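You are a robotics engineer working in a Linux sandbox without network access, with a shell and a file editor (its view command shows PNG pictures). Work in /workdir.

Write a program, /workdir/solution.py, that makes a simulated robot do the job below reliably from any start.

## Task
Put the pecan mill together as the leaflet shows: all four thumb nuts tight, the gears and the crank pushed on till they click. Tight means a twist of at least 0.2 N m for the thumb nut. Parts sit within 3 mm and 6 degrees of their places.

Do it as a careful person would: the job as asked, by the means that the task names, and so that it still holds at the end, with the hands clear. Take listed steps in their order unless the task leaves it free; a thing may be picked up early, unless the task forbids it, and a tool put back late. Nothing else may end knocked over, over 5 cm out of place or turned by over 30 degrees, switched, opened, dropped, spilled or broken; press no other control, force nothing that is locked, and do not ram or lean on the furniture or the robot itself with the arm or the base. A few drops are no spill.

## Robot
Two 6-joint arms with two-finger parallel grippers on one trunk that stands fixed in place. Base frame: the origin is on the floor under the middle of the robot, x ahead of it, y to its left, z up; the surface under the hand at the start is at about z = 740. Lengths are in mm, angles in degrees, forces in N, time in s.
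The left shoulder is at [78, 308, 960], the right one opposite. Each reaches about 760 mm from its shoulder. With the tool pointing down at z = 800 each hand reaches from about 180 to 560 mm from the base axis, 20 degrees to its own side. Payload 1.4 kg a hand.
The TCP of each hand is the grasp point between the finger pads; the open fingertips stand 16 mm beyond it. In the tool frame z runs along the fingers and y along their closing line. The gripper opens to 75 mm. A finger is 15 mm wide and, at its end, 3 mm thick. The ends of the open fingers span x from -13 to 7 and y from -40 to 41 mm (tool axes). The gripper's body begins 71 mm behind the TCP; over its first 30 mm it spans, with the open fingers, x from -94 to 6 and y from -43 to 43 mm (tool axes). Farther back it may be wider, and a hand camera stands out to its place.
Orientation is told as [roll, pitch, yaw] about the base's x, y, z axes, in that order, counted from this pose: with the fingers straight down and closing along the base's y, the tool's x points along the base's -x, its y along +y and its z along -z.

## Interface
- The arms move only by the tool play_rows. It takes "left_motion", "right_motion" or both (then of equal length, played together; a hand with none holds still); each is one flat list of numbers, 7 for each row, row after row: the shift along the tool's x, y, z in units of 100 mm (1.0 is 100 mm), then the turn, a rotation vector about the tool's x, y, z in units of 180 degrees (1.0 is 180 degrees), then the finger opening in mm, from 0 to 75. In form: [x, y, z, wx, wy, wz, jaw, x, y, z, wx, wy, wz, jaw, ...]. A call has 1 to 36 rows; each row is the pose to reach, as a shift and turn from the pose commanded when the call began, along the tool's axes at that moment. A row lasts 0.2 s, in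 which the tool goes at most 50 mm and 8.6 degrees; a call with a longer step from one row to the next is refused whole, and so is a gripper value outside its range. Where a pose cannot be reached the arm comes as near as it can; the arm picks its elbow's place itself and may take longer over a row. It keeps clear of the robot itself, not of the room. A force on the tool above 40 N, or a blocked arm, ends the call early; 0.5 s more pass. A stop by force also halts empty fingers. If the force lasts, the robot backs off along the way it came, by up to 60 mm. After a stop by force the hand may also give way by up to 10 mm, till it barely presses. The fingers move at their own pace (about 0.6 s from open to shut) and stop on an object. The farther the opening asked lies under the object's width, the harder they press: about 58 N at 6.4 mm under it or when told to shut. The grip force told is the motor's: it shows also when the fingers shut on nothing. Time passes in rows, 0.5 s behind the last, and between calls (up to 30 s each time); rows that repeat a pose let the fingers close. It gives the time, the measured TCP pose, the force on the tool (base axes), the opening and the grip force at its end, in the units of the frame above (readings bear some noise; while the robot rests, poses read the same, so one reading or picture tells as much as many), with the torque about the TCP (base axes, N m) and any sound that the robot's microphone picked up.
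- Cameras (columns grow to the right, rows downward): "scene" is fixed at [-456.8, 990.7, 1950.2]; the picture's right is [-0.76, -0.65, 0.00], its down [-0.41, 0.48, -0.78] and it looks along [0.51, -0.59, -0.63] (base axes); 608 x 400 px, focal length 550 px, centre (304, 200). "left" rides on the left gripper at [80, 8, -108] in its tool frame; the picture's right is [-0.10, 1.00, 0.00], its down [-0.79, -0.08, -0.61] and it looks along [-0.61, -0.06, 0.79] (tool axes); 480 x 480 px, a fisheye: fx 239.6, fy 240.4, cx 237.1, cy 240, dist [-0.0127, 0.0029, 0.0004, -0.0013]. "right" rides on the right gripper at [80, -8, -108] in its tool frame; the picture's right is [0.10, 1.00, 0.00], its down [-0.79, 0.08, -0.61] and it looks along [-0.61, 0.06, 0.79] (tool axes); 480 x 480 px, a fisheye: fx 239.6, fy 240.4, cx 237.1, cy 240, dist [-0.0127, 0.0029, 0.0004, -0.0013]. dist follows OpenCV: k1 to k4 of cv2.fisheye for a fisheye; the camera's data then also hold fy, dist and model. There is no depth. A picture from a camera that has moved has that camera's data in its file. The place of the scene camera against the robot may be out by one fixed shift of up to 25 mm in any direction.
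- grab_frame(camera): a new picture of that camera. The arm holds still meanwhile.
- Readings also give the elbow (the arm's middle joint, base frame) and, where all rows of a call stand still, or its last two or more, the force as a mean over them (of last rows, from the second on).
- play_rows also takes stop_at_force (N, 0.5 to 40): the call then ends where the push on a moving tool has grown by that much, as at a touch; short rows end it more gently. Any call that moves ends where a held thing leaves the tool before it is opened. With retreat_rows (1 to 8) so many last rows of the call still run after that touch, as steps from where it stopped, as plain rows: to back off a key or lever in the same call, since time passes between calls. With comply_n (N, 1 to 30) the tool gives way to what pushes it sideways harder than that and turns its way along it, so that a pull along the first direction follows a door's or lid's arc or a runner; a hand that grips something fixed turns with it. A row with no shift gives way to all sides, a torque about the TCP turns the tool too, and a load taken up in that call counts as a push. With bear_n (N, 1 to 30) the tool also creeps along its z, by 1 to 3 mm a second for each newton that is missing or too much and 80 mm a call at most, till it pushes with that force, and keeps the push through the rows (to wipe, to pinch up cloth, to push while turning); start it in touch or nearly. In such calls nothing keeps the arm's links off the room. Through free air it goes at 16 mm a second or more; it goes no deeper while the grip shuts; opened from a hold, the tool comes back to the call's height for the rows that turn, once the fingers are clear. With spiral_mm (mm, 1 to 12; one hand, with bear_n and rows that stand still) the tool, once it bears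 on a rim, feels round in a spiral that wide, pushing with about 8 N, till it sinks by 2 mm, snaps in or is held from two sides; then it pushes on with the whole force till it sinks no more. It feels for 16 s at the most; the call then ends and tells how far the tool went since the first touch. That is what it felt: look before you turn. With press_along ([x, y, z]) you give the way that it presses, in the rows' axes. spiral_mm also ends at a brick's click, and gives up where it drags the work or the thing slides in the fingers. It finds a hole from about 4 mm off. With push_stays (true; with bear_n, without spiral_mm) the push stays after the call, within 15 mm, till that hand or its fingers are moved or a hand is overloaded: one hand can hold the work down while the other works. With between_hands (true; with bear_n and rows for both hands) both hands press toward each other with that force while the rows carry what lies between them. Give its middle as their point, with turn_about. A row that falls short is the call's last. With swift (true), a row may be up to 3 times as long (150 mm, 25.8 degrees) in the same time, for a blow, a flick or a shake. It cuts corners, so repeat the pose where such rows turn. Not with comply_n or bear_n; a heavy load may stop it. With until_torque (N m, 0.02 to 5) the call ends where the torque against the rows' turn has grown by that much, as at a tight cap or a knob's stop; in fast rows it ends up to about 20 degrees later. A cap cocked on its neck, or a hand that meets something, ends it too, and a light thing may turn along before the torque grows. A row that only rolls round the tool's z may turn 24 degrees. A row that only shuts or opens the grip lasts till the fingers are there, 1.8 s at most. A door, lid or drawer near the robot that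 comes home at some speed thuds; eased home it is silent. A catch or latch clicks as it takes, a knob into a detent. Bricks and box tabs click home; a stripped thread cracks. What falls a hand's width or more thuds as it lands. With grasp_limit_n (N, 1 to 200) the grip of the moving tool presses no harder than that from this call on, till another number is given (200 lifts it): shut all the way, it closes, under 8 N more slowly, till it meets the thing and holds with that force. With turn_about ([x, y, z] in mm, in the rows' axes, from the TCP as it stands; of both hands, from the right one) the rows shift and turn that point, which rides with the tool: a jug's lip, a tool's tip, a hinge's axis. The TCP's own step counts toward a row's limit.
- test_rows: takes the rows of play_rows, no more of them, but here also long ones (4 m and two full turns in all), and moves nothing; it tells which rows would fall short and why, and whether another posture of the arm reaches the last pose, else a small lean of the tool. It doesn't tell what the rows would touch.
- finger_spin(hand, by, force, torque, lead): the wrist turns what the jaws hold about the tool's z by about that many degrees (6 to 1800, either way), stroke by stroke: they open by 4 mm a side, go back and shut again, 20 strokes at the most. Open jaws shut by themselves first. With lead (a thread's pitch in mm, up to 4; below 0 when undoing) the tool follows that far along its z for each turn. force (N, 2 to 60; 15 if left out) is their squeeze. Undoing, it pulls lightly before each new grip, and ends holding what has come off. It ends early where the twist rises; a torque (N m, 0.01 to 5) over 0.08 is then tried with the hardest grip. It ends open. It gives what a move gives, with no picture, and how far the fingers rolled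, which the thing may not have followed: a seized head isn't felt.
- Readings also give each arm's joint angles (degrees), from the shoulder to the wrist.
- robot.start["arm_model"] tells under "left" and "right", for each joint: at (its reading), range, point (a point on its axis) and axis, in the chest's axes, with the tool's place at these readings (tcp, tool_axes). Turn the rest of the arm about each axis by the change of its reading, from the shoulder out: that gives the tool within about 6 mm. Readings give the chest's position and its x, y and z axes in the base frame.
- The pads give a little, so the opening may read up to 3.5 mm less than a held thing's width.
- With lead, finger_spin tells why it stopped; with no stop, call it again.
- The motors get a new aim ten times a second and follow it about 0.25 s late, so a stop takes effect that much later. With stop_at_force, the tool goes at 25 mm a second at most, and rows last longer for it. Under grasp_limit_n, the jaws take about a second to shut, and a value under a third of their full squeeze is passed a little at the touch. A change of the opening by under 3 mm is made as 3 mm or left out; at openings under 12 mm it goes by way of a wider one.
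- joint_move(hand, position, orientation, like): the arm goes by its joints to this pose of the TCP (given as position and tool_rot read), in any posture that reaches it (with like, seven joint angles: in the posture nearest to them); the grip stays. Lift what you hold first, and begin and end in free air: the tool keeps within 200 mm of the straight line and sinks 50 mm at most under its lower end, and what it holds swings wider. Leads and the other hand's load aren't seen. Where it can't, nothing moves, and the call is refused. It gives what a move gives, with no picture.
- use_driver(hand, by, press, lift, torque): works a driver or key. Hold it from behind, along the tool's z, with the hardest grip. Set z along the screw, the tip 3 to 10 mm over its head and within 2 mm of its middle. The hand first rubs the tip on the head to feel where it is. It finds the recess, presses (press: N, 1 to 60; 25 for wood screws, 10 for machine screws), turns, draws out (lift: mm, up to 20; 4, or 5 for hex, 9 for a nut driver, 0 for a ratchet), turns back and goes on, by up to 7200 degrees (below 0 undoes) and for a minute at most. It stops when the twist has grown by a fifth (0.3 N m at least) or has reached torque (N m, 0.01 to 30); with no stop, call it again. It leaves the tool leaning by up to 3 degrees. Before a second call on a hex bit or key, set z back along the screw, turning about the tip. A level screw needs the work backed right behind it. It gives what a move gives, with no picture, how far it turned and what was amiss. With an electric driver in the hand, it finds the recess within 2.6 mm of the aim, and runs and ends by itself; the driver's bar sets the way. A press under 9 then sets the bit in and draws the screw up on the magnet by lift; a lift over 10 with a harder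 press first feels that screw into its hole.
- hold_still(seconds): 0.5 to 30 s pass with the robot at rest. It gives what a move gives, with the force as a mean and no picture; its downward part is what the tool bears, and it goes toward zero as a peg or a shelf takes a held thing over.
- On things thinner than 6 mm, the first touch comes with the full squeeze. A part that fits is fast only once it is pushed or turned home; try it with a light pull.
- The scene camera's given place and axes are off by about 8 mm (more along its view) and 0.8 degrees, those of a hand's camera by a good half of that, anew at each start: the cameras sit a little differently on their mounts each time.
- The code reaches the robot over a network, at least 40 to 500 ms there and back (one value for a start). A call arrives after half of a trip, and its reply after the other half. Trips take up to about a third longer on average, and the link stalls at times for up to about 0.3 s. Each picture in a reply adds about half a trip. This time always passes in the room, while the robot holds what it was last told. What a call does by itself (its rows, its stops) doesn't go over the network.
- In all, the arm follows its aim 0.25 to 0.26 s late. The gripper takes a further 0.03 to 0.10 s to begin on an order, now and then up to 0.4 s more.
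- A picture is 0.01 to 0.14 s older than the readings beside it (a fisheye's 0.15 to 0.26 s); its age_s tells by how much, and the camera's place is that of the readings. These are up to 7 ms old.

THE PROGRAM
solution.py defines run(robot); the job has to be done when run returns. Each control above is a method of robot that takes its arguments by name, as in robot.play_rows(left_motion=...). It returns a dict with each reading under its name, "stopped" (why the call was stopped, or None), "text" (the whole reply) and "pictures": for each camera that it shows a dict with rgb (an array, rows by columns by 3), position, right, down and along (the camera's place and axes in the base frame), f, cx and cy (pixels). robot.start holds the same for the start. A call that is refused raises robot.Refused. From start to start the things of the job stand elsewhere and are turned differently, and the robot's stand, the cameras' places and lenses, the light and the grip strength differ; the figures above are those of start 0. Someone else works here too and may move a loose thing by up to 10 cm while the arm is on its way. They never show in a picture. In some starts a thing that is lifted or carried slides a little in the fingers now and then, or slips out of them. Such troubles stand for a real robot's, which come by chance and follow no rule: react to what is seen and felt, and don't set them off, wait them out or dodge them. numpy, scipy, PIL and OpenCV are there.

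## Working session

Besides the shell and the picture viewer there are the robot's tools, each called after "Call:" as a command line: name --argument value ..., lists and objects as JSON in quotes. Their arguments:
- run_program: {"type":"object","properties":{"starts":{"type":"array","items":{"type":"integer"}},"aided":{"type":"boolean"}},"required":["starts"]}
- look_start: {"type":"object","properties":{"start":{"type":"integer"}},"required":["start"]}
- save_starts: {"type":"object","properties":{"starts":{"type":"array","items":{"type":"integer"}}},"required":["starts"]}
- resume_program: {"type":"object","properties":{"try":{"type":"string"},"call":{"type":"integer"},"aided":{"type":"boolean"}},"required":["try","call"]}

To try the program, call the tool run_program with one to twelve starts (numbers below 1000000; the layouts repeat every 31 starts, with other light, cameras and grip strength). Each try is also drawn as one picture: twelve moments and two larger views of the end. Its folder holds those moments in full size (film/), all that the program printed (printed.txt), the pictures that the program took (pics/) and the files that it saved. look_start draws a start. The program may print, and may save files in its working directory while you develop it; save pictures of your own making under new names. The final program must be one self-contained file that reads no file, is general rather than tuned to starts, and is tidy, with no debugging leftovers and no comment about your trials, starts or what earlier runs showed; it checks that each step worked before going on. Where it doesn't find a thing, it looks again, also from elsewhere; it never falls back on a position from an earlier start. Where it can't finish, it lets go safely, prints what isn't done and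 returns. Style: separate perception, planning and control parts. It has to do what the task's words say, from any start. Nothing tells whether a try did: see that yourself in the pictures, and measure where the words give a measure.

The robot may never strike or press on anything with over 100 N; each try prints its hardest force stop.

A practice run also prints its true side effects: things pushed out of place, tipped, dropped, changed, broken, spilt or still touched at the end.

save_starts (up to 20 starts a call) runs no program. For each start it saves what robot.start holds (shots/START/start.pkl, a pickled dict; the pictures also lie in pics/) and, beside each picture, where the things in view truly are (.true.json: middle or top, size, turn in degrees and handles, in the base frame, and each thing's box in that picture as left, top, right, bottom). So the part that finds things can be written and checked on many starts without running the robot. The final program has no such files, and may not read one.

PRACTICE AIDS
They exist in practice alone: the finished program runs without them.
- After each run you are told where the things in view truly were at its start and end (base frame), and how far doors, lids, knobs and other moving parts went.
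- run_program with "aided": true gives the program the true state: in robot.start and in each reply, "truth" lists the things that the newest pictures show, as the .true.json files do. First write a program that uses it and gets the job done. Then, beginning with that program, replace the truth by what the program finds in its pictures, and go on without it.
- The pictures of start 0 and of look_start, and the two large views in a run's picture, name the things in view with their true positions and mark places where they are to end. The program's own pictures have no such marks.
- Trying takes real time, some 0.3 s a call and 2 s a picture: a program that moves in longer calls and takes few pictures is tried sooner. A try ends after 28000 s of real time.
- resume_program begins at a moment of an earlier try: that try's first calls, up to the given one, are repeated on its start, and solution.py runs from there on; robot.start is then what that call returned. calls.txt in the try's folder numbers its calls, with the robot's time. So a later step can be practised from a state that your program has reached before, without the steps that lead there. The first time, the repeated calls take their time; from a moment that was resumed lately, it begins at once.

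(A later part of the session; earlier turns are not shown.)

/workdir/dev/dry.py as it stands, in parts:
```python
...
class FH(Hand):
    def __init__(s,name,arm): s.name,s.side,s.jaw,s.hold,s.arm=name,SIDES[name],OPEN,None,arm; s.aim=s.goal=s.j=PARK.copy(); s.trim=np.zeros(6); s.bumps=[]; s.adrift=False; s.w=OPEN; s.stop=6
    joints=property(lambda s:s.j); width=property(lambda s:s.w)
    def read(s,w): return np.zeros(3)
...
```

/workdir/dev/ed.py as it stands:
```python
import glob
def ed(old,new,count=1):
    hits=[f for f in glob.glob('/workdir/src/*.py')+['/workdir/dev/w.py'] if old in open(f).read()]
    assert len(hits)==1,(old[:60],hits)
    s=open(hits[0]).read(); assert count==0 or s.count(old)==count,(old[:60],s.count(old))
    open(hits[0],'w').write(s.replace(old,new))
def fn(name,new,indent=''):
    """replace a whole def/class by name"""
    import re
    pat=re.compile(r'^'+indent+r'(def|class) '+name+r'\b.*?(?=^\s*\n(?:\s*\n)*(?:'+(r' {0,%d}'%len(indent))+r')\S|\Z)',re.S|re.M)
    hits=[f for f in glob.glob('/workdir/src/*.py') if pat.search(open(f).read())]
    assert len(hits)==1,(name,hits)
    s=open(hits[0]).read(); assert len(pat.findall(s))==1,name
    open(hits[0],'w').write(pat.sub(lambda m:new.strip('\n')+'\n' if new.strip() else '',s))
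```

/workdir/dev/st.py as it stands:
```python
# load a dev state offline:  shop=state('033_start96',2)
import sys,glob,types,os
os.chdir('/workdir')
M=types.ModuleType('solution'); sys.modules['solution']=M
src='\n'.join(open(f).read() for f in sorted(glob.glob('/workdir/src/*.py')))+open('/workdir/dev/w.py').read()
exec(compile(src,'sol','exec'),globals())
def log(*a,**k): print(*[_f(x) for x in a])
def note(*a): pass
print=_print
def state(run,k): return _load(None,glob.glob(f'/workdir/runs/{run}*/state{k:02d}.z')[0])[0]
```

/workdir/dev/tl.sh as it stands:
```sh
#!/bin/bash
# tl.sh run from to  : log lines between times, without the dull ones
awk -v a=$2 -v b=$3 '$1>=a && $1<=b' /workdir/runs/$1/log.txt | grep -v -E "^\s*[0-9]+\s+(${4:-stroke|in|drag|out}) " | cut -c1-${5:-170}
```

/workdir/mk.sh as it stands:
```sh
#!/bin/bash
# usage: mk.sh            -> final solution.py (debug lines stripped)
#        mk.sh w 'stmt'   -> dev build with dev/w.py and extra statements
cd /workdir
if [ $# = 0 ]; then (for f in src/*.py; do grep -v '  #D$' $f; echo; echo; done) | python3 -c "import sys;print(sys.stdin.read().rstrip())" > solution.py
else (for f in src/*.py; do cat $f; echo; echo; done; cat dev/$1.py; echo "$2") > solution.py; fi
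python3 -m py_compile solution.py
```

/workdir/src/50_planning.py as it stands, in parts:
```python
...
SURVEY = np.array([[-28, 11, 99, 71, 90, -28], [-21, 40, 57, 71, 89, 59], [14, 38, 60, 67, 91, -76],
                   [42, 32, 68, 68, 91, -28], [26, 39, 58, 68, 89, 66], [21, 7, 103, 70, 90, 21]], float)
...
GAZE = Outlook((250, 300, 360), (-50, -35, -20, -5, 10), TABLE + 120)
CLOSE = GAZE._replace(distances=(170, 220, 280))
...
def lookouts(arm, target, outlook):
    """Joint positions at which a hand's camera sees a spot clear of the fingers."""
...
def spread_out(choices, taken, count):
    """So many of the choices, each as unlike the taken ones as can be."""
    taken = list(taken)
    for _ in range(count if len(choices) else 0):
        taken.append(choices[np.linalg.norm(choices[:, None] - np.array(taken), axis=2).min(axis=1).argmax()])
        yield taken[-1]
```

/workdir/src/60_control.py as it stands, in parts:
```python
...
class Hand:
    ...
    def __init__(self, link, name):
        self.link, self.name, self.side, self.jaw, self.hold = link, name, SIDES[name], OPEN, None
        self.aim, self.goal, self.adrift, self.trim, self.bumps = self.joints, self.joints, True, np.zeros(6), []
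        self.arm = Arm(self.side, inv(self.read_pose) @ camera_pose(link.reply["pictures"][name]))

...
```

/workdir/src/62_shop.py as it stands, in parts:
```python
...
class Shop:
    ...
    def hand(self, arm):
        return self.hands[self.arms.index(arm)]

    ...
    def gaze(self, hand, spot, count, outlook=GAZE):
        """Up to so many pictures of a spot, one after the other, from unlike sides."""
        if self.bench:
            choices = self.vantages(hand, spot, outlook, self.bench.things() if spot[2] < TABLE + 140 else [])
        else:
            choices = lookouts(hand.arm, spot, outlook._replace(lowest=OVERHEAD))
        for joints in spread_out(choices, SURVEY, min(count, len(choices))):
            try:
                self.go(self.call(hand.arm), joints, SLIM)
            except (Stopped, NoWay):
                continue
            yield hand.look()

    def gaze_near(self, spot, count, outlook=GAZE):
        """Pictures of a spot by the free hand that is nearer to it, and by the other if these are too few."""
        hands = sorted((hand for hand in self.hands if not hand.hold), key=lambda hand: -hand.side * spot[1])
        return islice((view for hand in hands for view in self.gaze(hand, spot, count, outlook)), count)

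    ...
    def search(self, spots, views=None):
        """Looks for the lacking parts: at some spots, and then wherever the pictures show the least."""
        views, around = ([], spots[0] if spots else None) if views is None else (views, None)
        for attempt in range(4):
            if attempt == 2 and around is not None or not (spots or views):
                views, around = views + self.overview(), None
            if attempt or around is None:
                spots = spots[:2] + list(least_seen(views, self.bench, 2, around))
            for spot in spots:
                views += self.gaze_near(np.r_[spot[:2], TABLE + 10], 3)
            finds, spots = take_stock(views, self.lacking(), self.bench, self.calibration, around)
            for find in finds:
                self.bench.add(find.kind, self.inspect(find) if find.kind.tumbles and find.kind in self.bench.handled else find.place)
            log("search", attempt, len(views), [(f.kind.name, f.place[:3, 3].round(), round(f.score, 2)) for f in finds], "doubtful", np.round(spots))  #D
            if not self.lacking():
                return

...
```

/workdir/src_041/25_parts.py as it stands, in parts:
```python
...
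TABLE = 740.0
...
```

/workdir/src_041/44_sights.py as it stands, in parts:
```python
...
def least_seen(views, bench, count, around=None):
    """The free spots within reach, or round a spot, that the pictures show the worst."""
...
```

View /workdir/v/a.jpg

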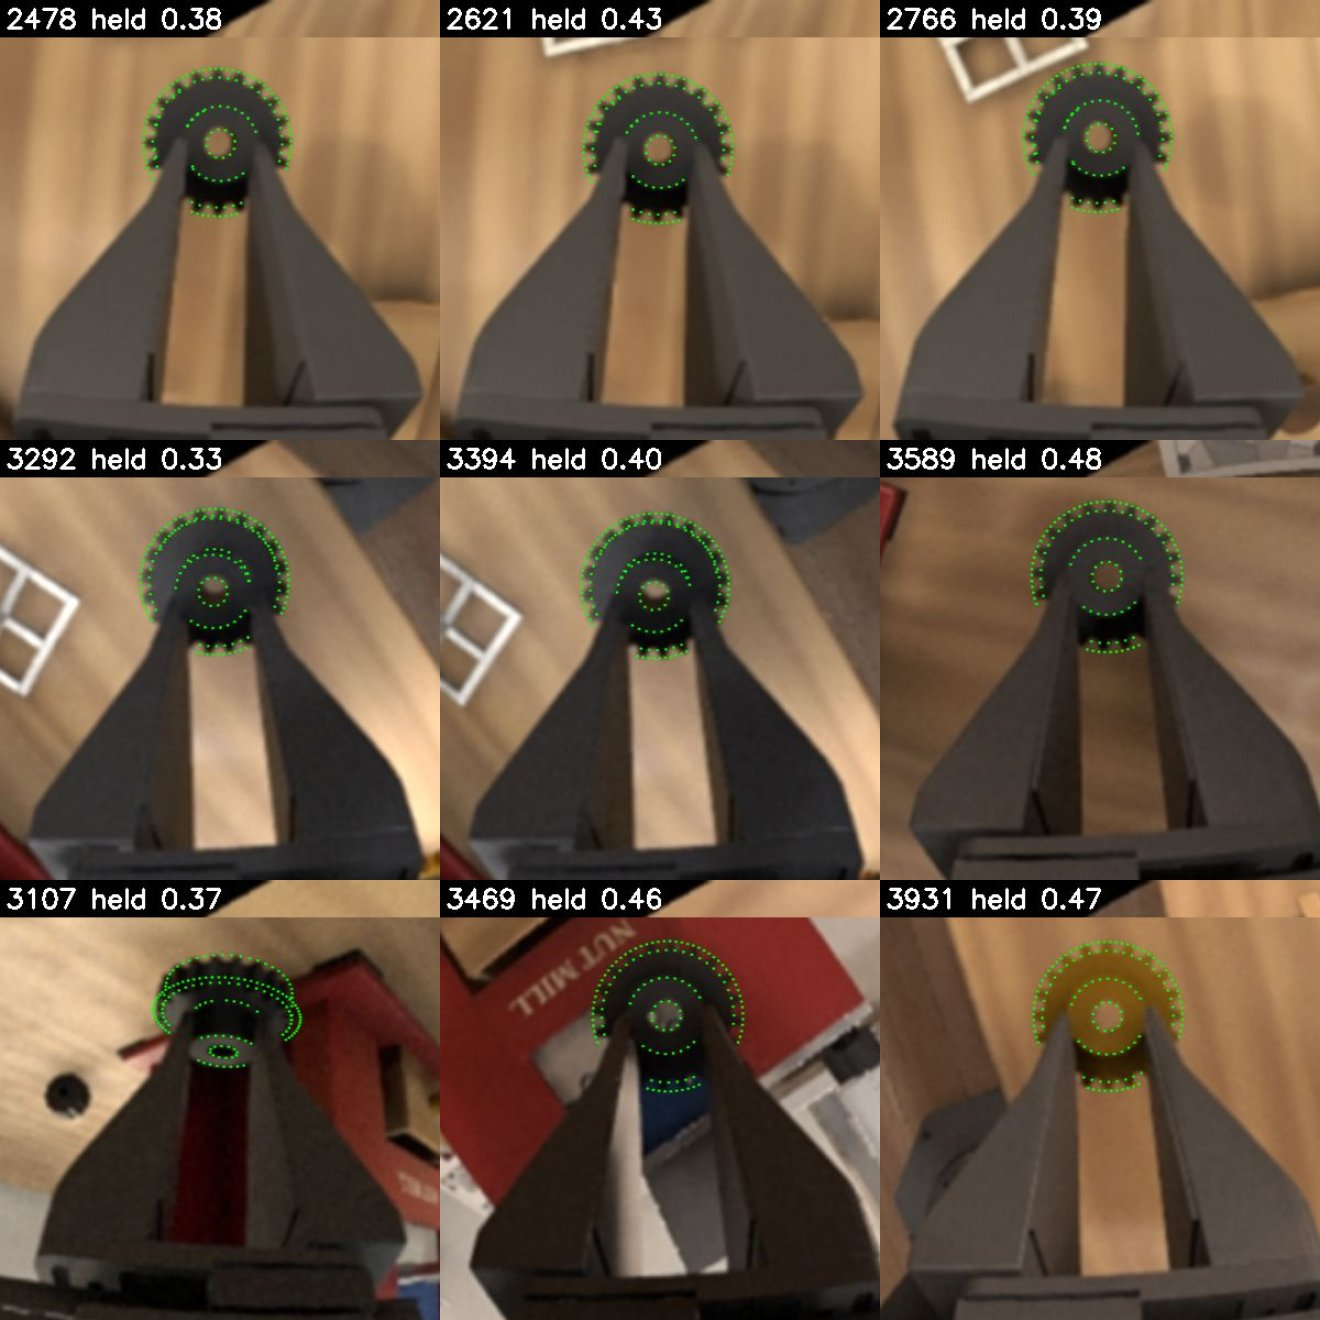

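```bash
cd /workdir && cat > /tmp/e2.py <<'EOF'
exec(open('/workdir/dev/ed.py').read())
ed('''        for joints in spread_out(choices, SURVEY, min(count, len(choices))):
            try:
''','''        for joints in spread_out(choices, [*SURVEY, *hand.lookouts[-9:]], min(count, len(choices))):
            hand.lookouts.append(joints)
            try:
''')
ed('''        self.aim, self.goal, self.adrift, self.trim, self.bumps = self.joints, self.joints, True, np.zeros(6), []
''','''        self.aim, self.goal, self.adrift, self.trim = self.joints, self.joints, True, np.zeros(6)
        self.bumps, self.lookouts = [], []  # joint positions at which it has been stopped, and from which it has looked round
''')
ed('''            if attempt or around is None:
                spots = spots[:2] + list(least_seen(views, self.bench, 2, around))
            for spot in spots:
                views += self.gaze_near(np.r_[spot[:2], TABLE + 10], 3)
''','''            for spot in spots[:2]:
                views += self.gaze_near(np.r_[spot[:2], TABLE + 10], 3, CLOSE if attempt else GAZE)
            for spot in list(least_seen(views, self.bench, 2, around)) if attempt or around is None else ():
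                views += self.gaze_near(spot, 3)
''')
EOF
python3 /tmp/e2.py; sed -i 's/s.bumps=\[\];/s.bumps=[]; s.lookouts=[];/' dev/dry.py; cat v/tumb.txt; ps aux | grep tumb | head -4; cat dev/w.py
```

```text
agent    18801  0.0  0.0   7696  3172 ?        S    05:02   0:00 timeout 1500 python3 dev/tumb.py bearing hopper box lid gear nut guard
# dev wrapper
import pickle,time,traceback,glob,io,sys
np.set_printoptions(precision=1,suppress=True,linewidth=250)
class DEV: calls=0; t=0; pics=0; shop=None; truth={}; resume=None; skip=(); aided=False; last=None
class DevStop(BaseException): pass
def count_call(reply):
    DEV.calls+=1
    if reply: DEV.t=reply['time']; DEV.t0=getattr(DEV,'t0',DEV.t)
    if reply and DEV.t-DEV.t0>getattr(DEV,'limit',2700): raise DevStop('time')
def _f(x):
    if isinstance(x,(list,tuple)): return '['+' '.join(_f(y) for y in x)+']'
    if isinstance(x,np.ndarray): return '['+' '.join(f'{v:.1f}' for v in x.ravel())+']'
    return str(x)
def log(*a,trace=False):
    s=f'{DEV.t:5.0f} '+' '.join(_f(x) for x in a)
    if trace: s+=' @'+'>'.join(f.name for f in traceback.extract_tb(sys.exc_info()[2])[1:])
    open('log.txt','a').write(s+'\n')
    if a[0]=='TROUBLE':
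        DEV.troubles=getattr(DEV,'troubles',0)+1
        if DEV.troubles>getattr(DEV,'patience',9): raise DevStop('troubles')
def note(v,tag,*items):
    im=cv2.resize(np.clip(v.rgb[:,:,::-1]*1.15,0,255).astype(np.uint8),None,fx=2,fy=2,interpolation=cv2.INTER_CUBIC)
    for k,it in enumerate(items):
        p,t=visible_edges(v,it[0],it[1],it[2] if len(it)>2 else ())
        for u,w in (v.project(apply(it[1],p))+.5)*2-.5: cv2.circle(im,(int(u*8),int(w*8)),5,[(0,255,0),(255,255,0),(255,0,255)][k%3],-1,cv2.LINE_AA,3)
    cv2.putText(im,f'{DEV.t:.0f} {tag}',(5,25),0,.8,(255,255,255),2); cv2.imwrite(f'n{DEV.t:04.0f}_{DEV.pics:03d}.jpg',im,[1,80]); DEV.pics+=1
def _truth(shop,names):
    if not DEV.aided: return []
    DEV.calls+=1; t=shop.link.robot.grab_frame(camera='scene')['truth']; t=t['things'] if isinstance(t,dict) else t
    return [x for x in t if any(n in x['name'] for n in names)]
def true_mill_now(shop): return [(t['centre'],t['yaw'],t['tilt']) for t in _truth(shop,['mill frame'])]
def true_seat(shop,seat,stop):
    T=_truth(shop,['mill frame',seat.kind.name]); f=[t for t in T if 'frame' in t['name']]
    if not f: return ''
    W=flat_pose(*f[0]['centre'][:2],f[0]['yaw'],740)@shift(0,4,0); want=apply(stop,seat.kind.shape.centre)
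    c=[(apply(inv(W),t['centre']),round(wrap(t['yaw']-f[0]['yaw'])),t['tilt'],t['foot_top_z']) for t in T if t is not f[0]]
    return ['TRUE',min(c,key=lambda c:np.linalg.norm(c[0]-want))] if c else ''
def true_all(shop,kind): return [(t['centre'],t['yaw'],t['tilt']) for t in _truth(shop,[kind.name])]
def true_nut(shop,seat): return true_seat(shop,seat,seat.place)
def _named():
    G=globals(); N={n:v for n,v in G.items() if isinstance(v,(Kind,Seat,Shape))}
    for k,s in enumerate(LEAFLET): N[f'L{k}']=s
    for n,v in list(N.items()):
        if isinstance(v,Kind): N[n+'.shape']=v.shape
    N.update({n:v for n,v in G.items() if isinstance(v,type)and v.__module__==Kind.__module__}); return N
def _save(shop,k):
    ids={id(v):n for n,v in _named().items()}; ids[id(shop.link.robot)]='robot'
    class P(pickle.Pickler):
        def persistent_id(s,o): return ids.get(id(o))
    r=shop.link.reply; shop.link.reply={k:v for k,v in r.items() if k not in('pictures','truth')}
    import zlib; b=io.BytesIO(); P(b).dump((shop,DEV.calls)); open(f'state{k:02d}.z','wb').write(zlib.compress(b.getvalue(),1)); shop.link.reply=r
def _load(robot,fn):
    import zlib; N=_named(); N['robot']=robot
    class U(pickle.Unpickler):
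        def persistent_load(s,n): return N[n]
    return U(io.BytesIO(zlib.decompress(open(fn,'rb').read()))).load()
def dev_begin(robot,shop,left):
    DEV.aided='truth' in robot.start; DEV.n=len(left)
    if DEV.resume:
        run_,k=DEV.resume; shop,DEV.calls=_load(robot,glob.glob(f'/workdir/runs/{run_}*/state{k:02d}.z')[0]); left=left[k:]
    return shop,left
def dev_step(shop,left):
    while left[0][1].__name__ in DEV.skip and len(left)>1: left.pop(0)
    if DEV.n-len(left)==2 and getattr(DEV,'drops',0) and int(abs(sum(shop.link.robot.start['left_position']))*10)%DEV.drops==0: dev_drops(shop)
    k=DEV.n-len(left); log('STEP',k,left[0][0],'calls',DEV.calls,'cpu',round(time.process_time()))
    if k: _save(shop,k)
    if k==getattr(DEV,'until',99): dev_end(shop); raise Trouble('dev stop')
def dev_drops(shop):
    b=shop.bench; _print('DROPTEST')
    for kind in (NUT,BLACK_GEAR,GUARD,NUT):
        try:
            cand=[(any_picks(shop.arms,p,b.obstacles(p)+b.clutter),p) for p in b.loose if p.kind is kind and p.place[2,2]>.99]
            holds=min((h for h,p in cand if h),key=lambda h:h[0].cost,default=None)
            if not holds: continue
            hand=take(shop,holds[0]); room=b.room([],footprint((LANE,b.mill))); ok=(CELLS[...,0]>300)&(CELLS[...,0]<560)&(abs(CELLS[...,1]-250*hand.side)<220)
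            spot=CELLS[np.unravel_index((room*ok).argmax(),room.shape)]
            T=np.array([flat_pose(*spot,y,TABLE+95)@spin(X,a)@hand.hold.grip.tool for a in (110,80,60) for y in range(0,360,20)])
            s=strain(hand.arm,T[:,None],OPEN,b.obstacles()+b.clutter,8)+np.arange(len(T))//18*3
            if s.min()<np.inf: shop.go(hand,T[s.argmin()])
            log('DROP',kind.name,spot,s.argmin()//18); hand.grip(hand.width+15); hand.hold=None; hand.play([hand.aim]*8); log('  fell',true_all(shop,kind))
            shop.search([hand.tool[:3,3]])
        except Trouble as e:
            log('DROPTROUBLE',e)
            with suppress(Trouble): recover(shop,[e])
def dev_attempt(shop,left):
    try: attempt(shop,*left[0][1:])
    except Trouble as e:
        log('FAILED',left[0][0],e); _print('FAILED',left[0][0],str(e)[:80]); DEV.troubles=0; DEV.failed=getattr(DEV,'failed',0)+1
        if DEV.failed>2 or not shop.bench: raise
    left.pop(0); return True
def dev_end(shop):
    import resource; log('END cpu',round(time.process_time()),'MB',resource.getrusage(0).ru_maxrss//1024)
_print=print
def print(*a):
    if not str(a[0]).startswith('Trying'): _print(str(a[0])[:(160 if not str(a[0]).startswith(' ') else 700)])
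_Shop=Shop; _run=run
def run(robot):
    global Shop
    if DEV.resume:
        i=Shop.__init__; Shop.__init__=lambda s,r:None
    try: _run(robot)
    except DevStop as e: log('DEVSTOP',e); print('DEVSTOP',e); dev_end(None)
    except Exception: log('CRASH',traceback.format_exc()); print(traceback.format_exc()[-600:])
```

```bash
cd /workdir && ./mk.sh w 'DEV.limit=1100; DEV.patience=30; DEV.until=4'
```

```text
(no output)
```

Call:
run_program --starts '[139]' --aided true

```text
start 139: the program ran to its end; ended at 1102 s after 561 calls; force stops 0; side effects: mill frame is still touched; picture: runs/042_start139/film.png
truly, at the start (base frame, mm): mill frame middle [571.0, 47.0, 824.0], turned -88.0 degrees; catch box middle [379.0, 138.0, 762.0], turned 150.0 degrees; white bearing middle [661.0, 400.0, 752.0], turned 119.0 degrees; blue bearing middle [349.0, 358.0, 757.0], turned -123.0 degrees; white bearing middle [422.0, 430.0, 752.0], turned 11.0 degrees; blue bearing middle [466.0, 170.0, 757.0], turned -88.0 degrees; black roller middle [639.0, 283.0, 769.0], turned -97.0 degrees; silver roller middle [622.0, 217.0, 769.0], turned -97.0 degrees; hopper middle [567.0, -250.0, 770.0], turned -100.0 degrees; finger guard middle [359.0, -3.0, 762.0], turned 53.0 degrees; hopper lid middle [535.0, -476.0, 758.0], turned 73.0 degrees; black gear middle [446.0, -46.0, 750.0], turned -42.0 degrees; brass gear middle [329.0, -111.0, 750.0], turned 28.0 degrees; crank middle [432.0, -310.0, 751.0], turned -97.0 degrees; thumb nut middle [684.0, 10.0, 748.0], turned 3.0 degrees; thumb nut middle [722.0, -41.0, 748.0], turned 72.0 degrees
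truly, at the end (base frame, mm): mill frame middle [476.0, -35.0, 824.0], turned -55.0 degrees; catch box middle [379.0, 138.0, 762.0], turned 150.0 degrees; white bearing middle [661.0, 400.0, 752.0], turned 119.0 degrees; blue bearing middle [349.0, 358.0, 757.0], turned -123.0 degrees; white bearing middle [422.0, 430.0, 752.0], turned 11.0 degrees; blue bearing middle [490.0, 198.0, 757.0], turned -58.0 degrees; black roller middle [639.0, 283.0, 769.0], turned -97.0 degrees; silver roller middle [622.0, 217.0, 769.0], turned -97.0 degrees; hopper middle [567.0, -250.0, 770.0], turned -100.0 degrees; finger guard middle [357.0, -226.0, 762.0], turned 2.0 degrees; hopper lid middle [535.0, -476.0, 758.0], turned 73.0 degrees; black gear middle [478.0, -209.0, 750.0], turned -24.0 degrees; brass gear middle [420.0, -199.0, 750.0], turned -134.0 degrees; crank middle [432.0, -310.0, 751.0], turned -97.0 degrees; thumb nut middle [684.0, 10.0, 748.0], turned 3.0 degrees; thumb nut middle [722.0, -41.0, 748.0], turned 72.0 degrees
DEVSTOP
```

```bash
cd /workdir; cat v/tumb.txt; ps aux | grep -c "tumb.py"; grep -E "STEP|anchor|refused|TROUBLE|STOP|shove|search|stock|take|drag [0-9-]" runs/042_start139/log.txt | cut -c1-220 | head -70
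```

```text
blue bearing 0 [-0. -0.  1.] [('FAIL no good grip o:rrrrrrrrrrrr', 245), ('FAIL no good grip o:rrrrrrrrrrrr', 254), ('FAIL no good grip o:rrrrrrrrrrrr', 195), ('FAIL no good grip o:rrrrrrrrrrrr', 207)]
blue bearing 1 [ 1. -0. -0.] [('ok:ti', 0), ('ok:tlti', 0), ('ok:ti', 0), ('ok:thi', 1)]
brass gear 0 [-0.  1. -0.] [('ok:thi', 1), ('ok:thi', 1), ('ok:thhi', 9), ('ok:thhi', 10)]
brass gear 1 [0.  0.7 0.7] [('ok:thi', 1), ('ok:thi', 1), ('FAIL no hand can br:', 9), ('FAIL no hand can br:', 10)]
brass gear 2 [-0. -0.  1.] [('ok:thi', 1), ('ok:thi', 1), ('FAIL no hand can br:', 10), ('FAIL no hand can br:', 9)]
black gear 0 [-0.  1. -0.] [('ok:thi', 2), ('ok:thi', 2), ('FAIL the black gear:th', 16), ('ok:thhi', 9)]
black gear 1 [0.  0.7 0.7] [('ok:thi', 1), ('ok:thi', 1), ('FAIL no hand can br:', 9), ('FAIL no hand can br:', 10)]
black gear 2 [-0. -0.  1.] [('ok:thi', 1), ('ok:thi', 1), ('FAIL no hand can br:', 10), ('FAIL no hand can br:', 10)]
hopper 0 [-0. -0.  1.] [('FAIL no good grip o:rrrrrrrrrrrr', 24), ('FAIL no good grip o:rrrrrrrrrrrr', 24), ('FAIL no good grip o:rrrrrrrrrrrr', 19), ('FAIL no good grip o:rrrrrrrrrrrr', 17)]
hopper 1 [-0.  -1.   0.2] [('ok:tlti', 1), ('ok:ti', 1), ('ok:ti', 0), ('FAIL no good grip o:rrrrrrrrrrrr', 18)]
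hopper 2 [-0.7  0.   0.7] [('FAIL no good grip o:rrrrrrrrrrrr', 26), ('FAIL no good grip o:rrrrrrrrrrrr', 27), ('FAIL no good grip o:rrrrrrrrrrrr', 18), ('FAIL no good grip o:rrrrrrrrrrrr', 18)]
hopper lid 0 [-0.   0.6  0.8] [('ok:thi', 1), ('ok:thi', 1), ('ok:rrthi', 5), ('ok:thi', 1)]
hopper lid 1 [-0. -0.  1.] [('FAIL no good grip o:rrrrrrrrrrrr', 39), ('FAIL no good grip o:rrrrrrrrrrrr', 37), ('FAIL no good grip o:rrrrrrrrrrrr', 29), ('FAIL no good grip o:rrrrrrrrrrrr', 29)]
finger guard 0 [-0.   0.9  0.4] [('ok:thi', 1), ('ok:thi', 1), ('ok:thi', 1), ('ok:thi', 1)]
thumb nut 0 [ 0.   0.6 -0.8] [('ok:ti', 0), ('ok:ti', 1), ('ok:ti', 1), ('ok:ti', 1)]
thumb nut 1 [-0.  1. -0.] [('ok:ti', 0), ('ok:ti', 1), ('ok:ti', 1), ('FAIL no hand can br:', 20)]
thumb nut 2 [-0. -0.  1.] [('ok:thi', 1), ('ok:thi', 1), ('ok:thi', 2), ('ok:thi', 1)]
catch box 0 [-0. -0.  1.] [('FAIL no good grip o:rrrrrrrrrrrr', 20), ('FAIL no good grip o:rrrrrrrrrrrr', 19), ('FAIL no good grip o:rrrrrrrrrrrr', 17), ('FAIL no good grip o:rrrrrrrrrrrr', 17)]
catch box 1 [ 1. -0. -0.] [('ok:tlti', 1), ('ok:tlti', 1), ('ok:ti', 0), ('FAIL no hand can br:rrrrrrrr', 14)]
catch box 2 [-1. -0. -0.] [('ok:tlti', 1), ('FAIL no hand can br:', 2), ('FAIL no hand can br:r', 4), ('FAIL no hand can br:rr', 5)]
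catch box 3 [-0.  1. -0.] [('ok:tlti', 1), ('ok:tlti', 1), ('FAIL no hand can br:', 3), ('FAIL no hand can br:rr', 5)]
white bearing 0 [-0. -0.  1.] [('FAIL no good grip o:rrrrrrrrrrrr', 220), ('FAIL no good grip o:rrrrrrrrrrrr', 232), ('FAIL no good grip o:rrrrrrrrrrrr', 178), ('FAIL no good grip o:rrrrrrrrrrrr', 192)]
white bearing 1 [ 1. -0. -0.] [('ok:thi', 1), ('ok:tlti', 0), ('ok:tlti', 0), ('ok:thi', 1)]
1
    0 STEP 0 finding the parts calls 0 cpu 2
    1   anchor left [0.0 0.0 0.0 0.0 0.0 0.0] [0.0 0.0 0.0 -0.0 0.0 0.0]
    4   anchor right [0.0 -0.0 0.0 -0.0 0.0 0.0] [0.0 0.0 0.0 0.0 0.0 0.0]
  124 stock [565.7 38.8] -89 lacking [thumb nut catch box] [[1.9 -0.4 -1.4 2.0 2.7 -1.6 0.1 1.3 1.4 -0.8 -0.8 0.2 -0.0 0.1] [-1.7 -0.5 -1.1 4.8 -0.4 2.6 0.3 1.6 1.8 0.4 -0.8 -0.0 -0.3 -0.0]]
  193 search 0 30 [[thumb nut [672.0 -3.0 740.0] 1.09]] doubtful []
  226 search 1 36 [] doubtful []
  262 search 2 42 [] doubtful [424.0 723.0 740.0]
  313 search 3 51 [] doubtful []
  313 STEP 1 standing the frame within reach calls 112 cpu 52
  313 shove [465.0 -50.0] -60 11 [blue bearing brass gear black gear finger guard thumb nut]
  313 take blue bearing [456.0 165.0 741.0] 1 cost 0.9 jaw 24 z [0.0 -0.6 -0.8]
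  350   STOP left at [6.1 36.7 98.6 36.0 47.7 -77.1] rows [6.1 39.9 100.4 29.6 47.6 -77.0] [6.1 35.7 98.4 35.7 47.6 -77.0] [stopped in row 8 (left hand): the held thing left the tool; the commanded pose is now the measur
  351   anchor left [0.0 0.1 0.0 0.0 0.1 -0.0] [0.0 0.1 -0.0 0.1 0.1 -0.0]
  351 TROUBLE the left arm stopped: stopped in row 8 (left hand): the held thing left the tool; the commanded pose is now the measured one @stand_mill>move_aside>take>glide>follow>play
  399 search 0 3 [[blue bearing [459.0 172.0 740.0] 1.45]] doubtful [370.0 131.0 740.0]
  440 search 1 12 [[catch box [370.0 134.0 740.0] 1.17]] doubtful []
  440 shove [465.0 -50.0] -60 11 [blue bearing brass gear black gear finger guard thumb nut]
  440 take blue bearing [459.0 161.0 740.0] 1 cost 1.3 jaw 24 z [0.1 -0.8 -0.6]
  477 take brass gear [313.0 -114.0 740.0] -1 cost 1.2 jaw 34 z [-0.0 0.0 -1.0]
  525 take black gear [431.0 -51.0 740.0] -1 cost 1.3 jaw 34 z [-0.0 0.0 -1.0]
  553 TROUBLE the black gear sits askew in the right hand @stand_mill>move_aside>take>check_hold
  616 search 0 3 [[black gear [436.0 -53.0 740.0] 1.22]] doubtful []
  616 shove [465.0 -50.0] -60 11 [finger guard thumb nut black gear]
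  616 take finger guard [346.0 -6.0 740.0] -1 cost 0.4 jaw 27.6 z [0.2 0.1 -1.0]
  659 take thumb nut [497.0 -109.0 740.0] -1 cost 1.6 jaw 40 z [0.3 -0.0 -0.9]
  702 take black gear [438.0 -52.0 740.0] -1 cost 1.2 jaw 34 z [0.3 0.0 -0.9]
  744 drag 1 18 11 11 to [465.0 -50.0] -60
  805 shove [465.0 -50.0] -60 2 []
  805 drag -1 6 2 2 to [465.0 -50.0] -60
  835 shove [465.0 -50.0] -60 2 []
  835 drag -1 6 2 2 to [465.0 -50.0] -60
  854 shove [465.0 -50.0] -60 2 []
  854 drag -1 6 2 2 to [465.0 -50.0] -60
  874 shove [465.0 -50.0] -60 2 []
  874 drag -1 6 2 2 to [465.0 -50.0] -60
  893 shove [465.0 -50.0] -60 2 []
  893 drag -1 6 2 2 to [465.0 -50.0] -60
  912 shove [465.0 -50.0] -60 2 []
  912 drag -1 6 2 2 to [465.0 -50.0] -60
  932 shove [465.0 -50.0] -60 2 []
  932 drag -1 6 2 2 to [465.0 -50.0] -60
  951 shove [465.0 -50.0] -60 2 []
  951 drag -1 6 2 2 to [465.0 -50.0] -60
  970 shove [465.0 -50.0] -60 3 []
  970 drag -1 6 3 3 to [465.0 -50.0] -60
  994 shove [465.0 -50.0] -60 2 []
  994 drag -1 6 2 2 to [465.0 -50.0] -60
 1013 shove [465.0 -50.0] -60 2 []
 1013 drag -1 6 2 2 to [465.0 -50.0] -60
 1033 TROUBLE the mill does not come to its place @stand_mill
 1035 shove [465.0 -50.0] -60 2 []
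 1035 drag -1 6 2 2 to [465.0 -50.0] -60
 1063 shove [465.0 -50.0] -60 2 []
 1063 drag -1 6 2 2 to [465.0 -50.0] -60
 1083 shove [465.0 -50.0] -60 2 []
 1083 drag -1 6 2 2 to [465.0 -50.0] -60
 1102 DEVSTOP time
```

```bash
cd /workdir && dev/tl.sh 042_start139 744 900 "stroke" 190 | awk 'NR<5 || NR>18'; dev/tl.sh 042_start139 525 560 "stroke" 190; cat src/54_millplan.py
```

```text
  744 drag 1 18 11 11 to [465.0 -50.0] -60
  754   mill left 0.67 [2.1 0.0 2.3 0.6 0.1 -0.0]
  761   drag [1.0 1.5 0.7] 1.7 [0.1 0.2 0.0] [7.2 5.9 -4.0] 17.9 [[[568.0 46.0 824.0] -86.0 0]]
  763   drag [-1.4 -1.3 0.6] 2.5 [-0.1 0.0 0.1] [5.8 6.6 -3.5] 17.9 [[[565.0 45.0 824.0] -84.0 0]]
  792   drag [-1.3 1.0 0.0] 2.6 [-1.1 -2.5 0.1] [7.3 9.9 -2.8] 18.4 [[[493.0 -21.0 824.0] -60.0 0]]
  794   drag [-1.2 1.3 -0.0] 2.5 [-1.2 -2.2 0.1] [7.2 9.6 -4.2] 18.4 [[[488.0 -25.0 824.0] -58.0 0]]
  796   drag [-2.4 -0.1 -0.0] 2.8 [-1.5 -2.1 0.1] [7.5 9.3 -4.2] 18.3 [[[484.0 -29.0 824.0] -57.0 0]]
  798   drag [-1.2 1.2 -0.2] 2.8 [-1.6 -1.8 0.1] [6.6 9.5 -3.2] 18.1 [[[477.0 -35.0 824.0] -56.0 0]]
  799   drag [-1.2 1.2 -0.2] 2.7 [-1.7 -1.5 0.1] [7.8 9.1 -3.4] 18.1 [[[477.0 -35.0 824.0] -56.0 0]]
  805   mill left 0.66 [-7.2 12.8 3.9 0.2 -0.5 3.0]
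  805 shove [465.0 -50.0] -60 2 []
  805 drag -1 6 2 2 to [465.0 -50.0] -60
  818   mill right 0.72 [-5.4 -3.3 -0.6 0.0 0.2 0.2]
  825   drag [4.1 -1.2 -0.9] 0.9 [0.6 -0.2 -0.1] [6.3 9.1 -0.6] 5.9 [[[477.0 -35.0 824.0] -56.0 0]]
  827   drag [1.3 -4.3 -2.2] 0.9 [0.8 -0.8 -0.2] [5.2 9.7 -2.6] 5.9 [[[477.0 -35.0 824.0] -56.0 0]]
  829   drag [1.1 -4.1 -2.0] 1.2 [0.9 -1.4 -0.3] [4.3 9.4 -3.1] 5.9 [[[477.0 -35.0 824.0] -56.0 0]]
  835   mill right 0.69 [-5.7 3.6 1.1 0.1 0.2 1.3]
  835 shove [465.0 -50.0] -60 2 []
  835 drag -1 6 2 2 to [465.0 -50.0] -60
  837   mill right 0.69 [-0.8 0.2 -0.6 0.0 0.3 0.2]
  844   drag [1.1 0.2 -0.9] 0.5 [0.2 0.0 -0.1] [2.7 10.1 -1.3] 5.9 [[[477.0 -35.0 824.0] -56.0 0]]
  846   drag [1.6 -4.3 -2.3] 0.3 [0.4 -0.6 -0.2] [2.4 10.9 -2.2] 5.9 [[[477.0 -35.0 824.0] -56.0 0]]
  848   drag [1.5 -3.7 -2.2] 0.1 [0.6 -1.1 -0.3] [0.1 11.8 -3.4] 5.9 [[[477.0 -35.0 824.0] -56.0 0]]
  854   mill right 0.72 [-5.2 4.2 0.8 0.1 0.2 1.1]
  854 shove [465.0 -50.0] -60 2 []
  854 drag -1 6 2 2 to [465.0 -50.0] -60
  856   mill right 0.72 [-2.3 0.5 -0.0 0.1 0.3 0.2]
  864   drag [1.5 -1.2 -0.9] 0.6 [0.2 -0.2 -0.1] [2.2 11.8 -1.5] 5.9 [[[477.0 -35.0 824.0] -56.0 0]]
  866   drag [1.7 -4.9 -2.4] 0.3 [0.5 -0.9 -0.2] [1.8 10.7 -2.9] 5.9 [[[477.0 -35.0 824.0] -56.0 0]]
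  868   drag [1.6 -4.8 -2.2] 0.2 [0.7 -1.6 -0.3] [0.0 11.5 -3.2] 5.9 [[[477.0 -35.0 824.0] -56.0 0]]
  874   mill right 0.73 [-4.8 3.3 1.0 0.1 0.1 1.2]
  874 shove [465.0 -50.0] -60 2 []
  874 drag -1 6 2 2 to [465.0 -50.0] -60
  876   mill right 0.71 [-0.9 0.3 -0.5 0.0 0.3 0.0]
  883   drag [1.5 -0.5 -0.9] 0.9 [0.2 -0.1 -0.1] [2.8 10.8 -2.1] 5.9 [[[477.0 -35.0 824.0] -55.0 0]]
  885   drag [1.5 -4.8 -2.3] 0.9 [0.4 -0.8 -0.2] [0.8 12.2 -2.7] 5.9 [[[477.0 -35.0 824.0] -55.0 0]]
  887   drag [1.9 -4.2 -2.2] 0.5 [0.7 -1.4 -0.3] [0.3 12.4 -2.4] 5.9 [[[477.0 -35.0 824.0] -56.0 0]]
  893   mill right 0.72 [-5.9 4.0 0.8 0.0 0.2 1.4]
  893 shove [465.0 -50.0] -60 2 []
  893 drag -1 6 2 2 to [465.0 -50.0] -60
  895   mill right 0.69 [-0.3 0.2 -0.3 0.1 0.3 0.0]
  525 take black gear [431.0 -51.0 740.0] -1 cost 1.3 jaw 34 z [-0.0 0.0 -1.0]
  533   see black gear 1.11 [0.4 -0.3 -0.1 -0.0 0.1 0.5]
  535   see black gear 0.99 [0.9 0.6 0.2 0.3 0.2 0.0]
  544   touch 2.5 2.5 [-3.9 0.3] [-0.3 0.4 -0.9]
  546   see again 1.03 [-1.1 2.5 0.0]
  551   shut [-0.1 -0.5 1.3 0.1 0.1 -0.2] w 18.6
  553   held 0.43 SLID [-2.7 -0.2 -2.4 0.1 1.0 0.1] w 18.6
  553 TROUBLE the black gear sits askew in the right hand @stand_mill>move_aside>take>check_hold
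  553 put back black gear
# ---------------------------------------------------------------- planning: where the mill should stand

Shove = namedtuple("Shove", "way in_the_way kept_free")
BASE = Shape([box((-100, 100), (-76, 64), (0, FLOOR))])
LANE = Shape([box((-45, 45), (-190, -76), (0, FLOOR))])  # where the catch box is brought in
HARD_SEATS = [*WHITE_SEATS, *ROLLER_SEATS, *PRESS_SEATS, BOX_PUSH, BOX_START, *BLUE_SEATS, *NUT_SEATS]


def first_seat(kind):
    return BOX_START if kind is BOX else next(seat for seat in LEAFLET if seat.kind is kind)


def within_reach(arms, mill, limit, done):
    """True if the hands get at all seats but those that are done, with some room to spare before the chest."""
    def obstacles(seat):
        return [(ROBOT, shift(x=10))] + before(seat, mill)[1:]

    done = [*done, BOX_START, BOX_PUSH] if BOX_SEAT in done else done
    return (all(seat_costs(arms, seat, mill, obstacles(seat))[:, seat.kind.handy | (seat.kind is CRANK)].min()
                - grip_costs(seat.kind)[seat.serving].min() < limit for seat in HARD_SEATS if seat not in done)
            and all(plan_sweep(arms, seat, mill, obstacles(seat)).arm for seat in NUT_SEATS if PRESS_SEATS[0] not in done))


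def stranded(arms, bench, mill):
    """The loose parts that the mill, standing at a place, will keep the hands from when their turn comes."""
    return [part for part in bench.loose if gap(part.place, mill)[0] < 300
            and not any_picks(arms, part, before(first_seat(part.kind), mill) + bench.cradles)]


def plan_aside(arms, bench, holds, mill, kept_free, least=1.0):
    """Where to lay a part that must not stay where it is, with the mill to stand at a place."""
    part = holds[0].part
    seat = first_seat(part.kind)
    onward = np.minimum(seat_costs(arms, seat, mill, before(seat, mill)), np.where(part.kind.handy, 6, np.inf))
    room = bench.room([part], kept_free)
    for clutter in (bench.clutter, []):
        obstacles = bench.obstacles(part) + before(seat, mill)[1:] + clutter
        put = plan_rest(arms, part.kind, holds, onward, room, (part.place[:2, 3] + (380, 0)) / 2, obstacles, least)
        if put.hold:
            return put
    return NO_PUT


def stretch(mills):
    """By how much the mill stands too far from the shoulders, or its front too near the chest or averted, at a rough count."""
    def spans(*places):
        return np.array([[(mills @ place)[:, :2, 3] - arm_base(side)[:2] for place in places] for side in SIGNS])

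    far = np.linalg.norm(spans(*[seat.place for seat in WHITE_SEATS + ROLLER_SEATS]), axis=-1).min(axis=0).max(axis=0)
    studs, front = spans(*[seat.place for seat in NUT_SEATS]), spans(shift(y=-300))[:, 0]
    behind = np.sum(unit(studs) * mills[:, :2, 0], axis=-1) * np.sign(STUDS)[:, :1]
    nuts = (np.linalg.norm(studs, axis=-1) - np.interp(behind, (-0.5, 0, 0.5), (600, 545, 475))).min(axis=0).max(axis=0)
    facing = np.sum(unit(front) * mills[:, :2, 1], axis=-1).max(axis=0)
    return np.max([far - 525, nuts, 4 * (138 - front[0, :, 0]), -900 * (facing + 0.5), 4 * (350 - mills[:, 0, 3])], axis=0)


def flat_ways(start, goal):
    """Ways over the bench between two places: shifting and turning at once, or one after the other."""
    step, angle = goal[:3, 3] - start[:3, 3], wrap(yaw_of(goal) - yaw_of(start))
    shares = np.linspace(0, 1, int(np.linalg.norm(step) / 20 + abs(angle) / 10) + 2)
    late, early = np.clip(2 * shares - 1, 0, 1), np.clip(2 * shares, 0, 1)
    for shifts, turns in ((shares, shares), (early, late), (late, early)):
        way = np.tile(start, (len(shares), 1, 1))
        way[:, :3, 3] += shifts[:, None] * step
        way[:, :3, :3] = Rotation.from_rotvec(np.radians(angle * turns)[:, None] * Z).as_matrix() @ start[:3, :3]
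        yield way


def flat_distance(shape, places, points):
    """For each place of an oblong shape, the distance of points on the bench from it."""
    local = (points - places[:, None, :2, 3]) @ places[:, :2, :2]
    return np.maximum(shape.corners[:, :2].min(0) - local, local - shape.corners[:, :2].max(0)).max(axis=-1)


def shoves(bench, goals, covered):
    """For each goal of the mill that nothing fixed bars, the cheapest way there with the parts that lie in it."""
    barred = np.any([footprint(cradle) for cradle in bench.cradles] + [covered], axis=0)
    brink = distance_transform_edt(~bench.top) > 24 / CELL
    rims = [cells & ~cv2.erode(np.uint8(cells), np.ones((3, 3))).astype(bool) for cells in (barred, brink)]
    groups = [CELLS[rim][::2] for rim in rims] + [apply(part.place, part.kind.balls[::8, :3])[:, :2] for part in bench.loose]
    points, owner = np.vstack(groups), np.repeat(np.arange(len(groups)), [len(group) for group in groups])
    near = np.linalg.norm(points - bench.mill[:2, 3], axis=1) < 480
    points, owner = points[near], owner[near]
    needed = np.minimum(12, flat_distance(BASE, bench.mill[None], points)[0] - 2)
    in_lane = ~np.isin(owner, [1] + [2 + k for k, part in enumerate(bench.loose) if part.kind is BOX])
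    for index, goal in enumerate(goals):
        lane = set(owner[in_lane & (flat_distance(LANE, goal[None], points)[0] < np.where(owner, 6, -6))])
        options = []
        for way in flat_ways(bench.mill, goal) if 0 not in lane else ():
            hit = lane | set(owner[flat_distance(BASE, way, points).min(axis=0) < needed])
            if not hit & ({0, 1} | {2 + k for k, part in enumerate(bench.loose) if part in bench.fixed}):
                options.append((index, way, [bench.loose[k - 2] for k in hit]))
        if options:
            yield min(options, key=lambda option: len(option[2]))


def shove_along(way, in_the_way):
    swept = [footprint((BASE, a), (BASE, b)) for a, b in zip(way, way[1:])] + [footprint((LANE, way[-1]))]
    return Shove(way, in_the_way, np.any(swept, axis=0))


def plan_shove(arms, bench, goal=None):
    """A way for the mill to where the hands reach all its seats, to an earlier goal if it can be; it may also stay."""
    if goal is not None:
        far, wide = gap(bench.mill, goal)
        there = far < 14 and wide < 6 and within_reach(arms, bench.mill, 3.5 if far > 6 or wide > 3 else 8, bench.seated)
        for covered in (bench.covered, bench.covered & False):
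            for _, way, in_the_way in shoves(bench, np.array([bench.mill, goal][not there:]), covered):
                return shove_along(way, in_the_way)
    goals = np.array([bench.mill] + [flat_pose(x, y, yaw, TABLE) for x in range(360, 500, 15) for y in range(-250, 270, 25)
                                     for yaw in range(-225, 50, 15)])
    far, wide = gap(bench.mill, goals)
    costs = (far + wide > 0) + far / 150 + wide / 60 + np.maximum(stretch(goals) + 20, 0) / 20
    costs += sum(5 * (np.add(*gap(place, goals) * np.array([[1], [2]])) < 60) for place in bench.shunned)
    order = np.argsort(np.where(stretch(goals) < 20, costs, np.inf))[:1300]
    for covered, limit in ((bench.covered, 2.4), (bench.covered, 5), (bench.covered & False, 5)):
        options = sorted(shoves(bench, goals[order], covered), key=lambda option: costs[order[option[0]]] + 0.8 * len(option[2]))
        for _, way, in_the_way in options[:20]:
            if within_reach(arms, way[-1], limit, bench.seated) and (
                    limit > 3 or not any(part.kind in ROLLERS for part in stranded(arms, bench, way[-1]))):
                return shove_along(way, in_the_way)
    return None


def plan_drag(arms, bench, way, clutter):
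    """The arm and the grip that take the mill the farthest along a way, and how many of its places that covers."""
    best, obstacles = (np.inf, None, None, 0), [(ROBOT, np.eye(4))] + bench.things(*bench.seated)[1:] + clutter
    tools = np.array([grip.tool for grip in MILL.grips])
    tipping = max(abs(unit((inv(a) @ b)[:3, 3])[1]) for a, b in zip(way, way[1:])) * (tools[:, 2, 3] - 112) / 8
    for arm in arms:
        costs = strain(arm, backed(way[0] @ tools, (0, 20, 50)), 30, bench.obstacles() + clutter) + grip_costs(MILL)
        for count in range(2, len(way) + 1):
            step = np.concatenate([(way[count - 2] @ tools)[:, None], backed(way[count - 1] @ tools, (0, 45))], axis=1)
            costs = np.maximum(costs, strain(arm, step, 30, obstacles, 4.0) + grip_costs(MILL))
            rating = (costs + tipping).min() - 10 * count / len(way)
            if rating < best[0]:
                best = rating, arm, MILL.grips[(costs + tipping).argmin()], count
    return best[1:]
```

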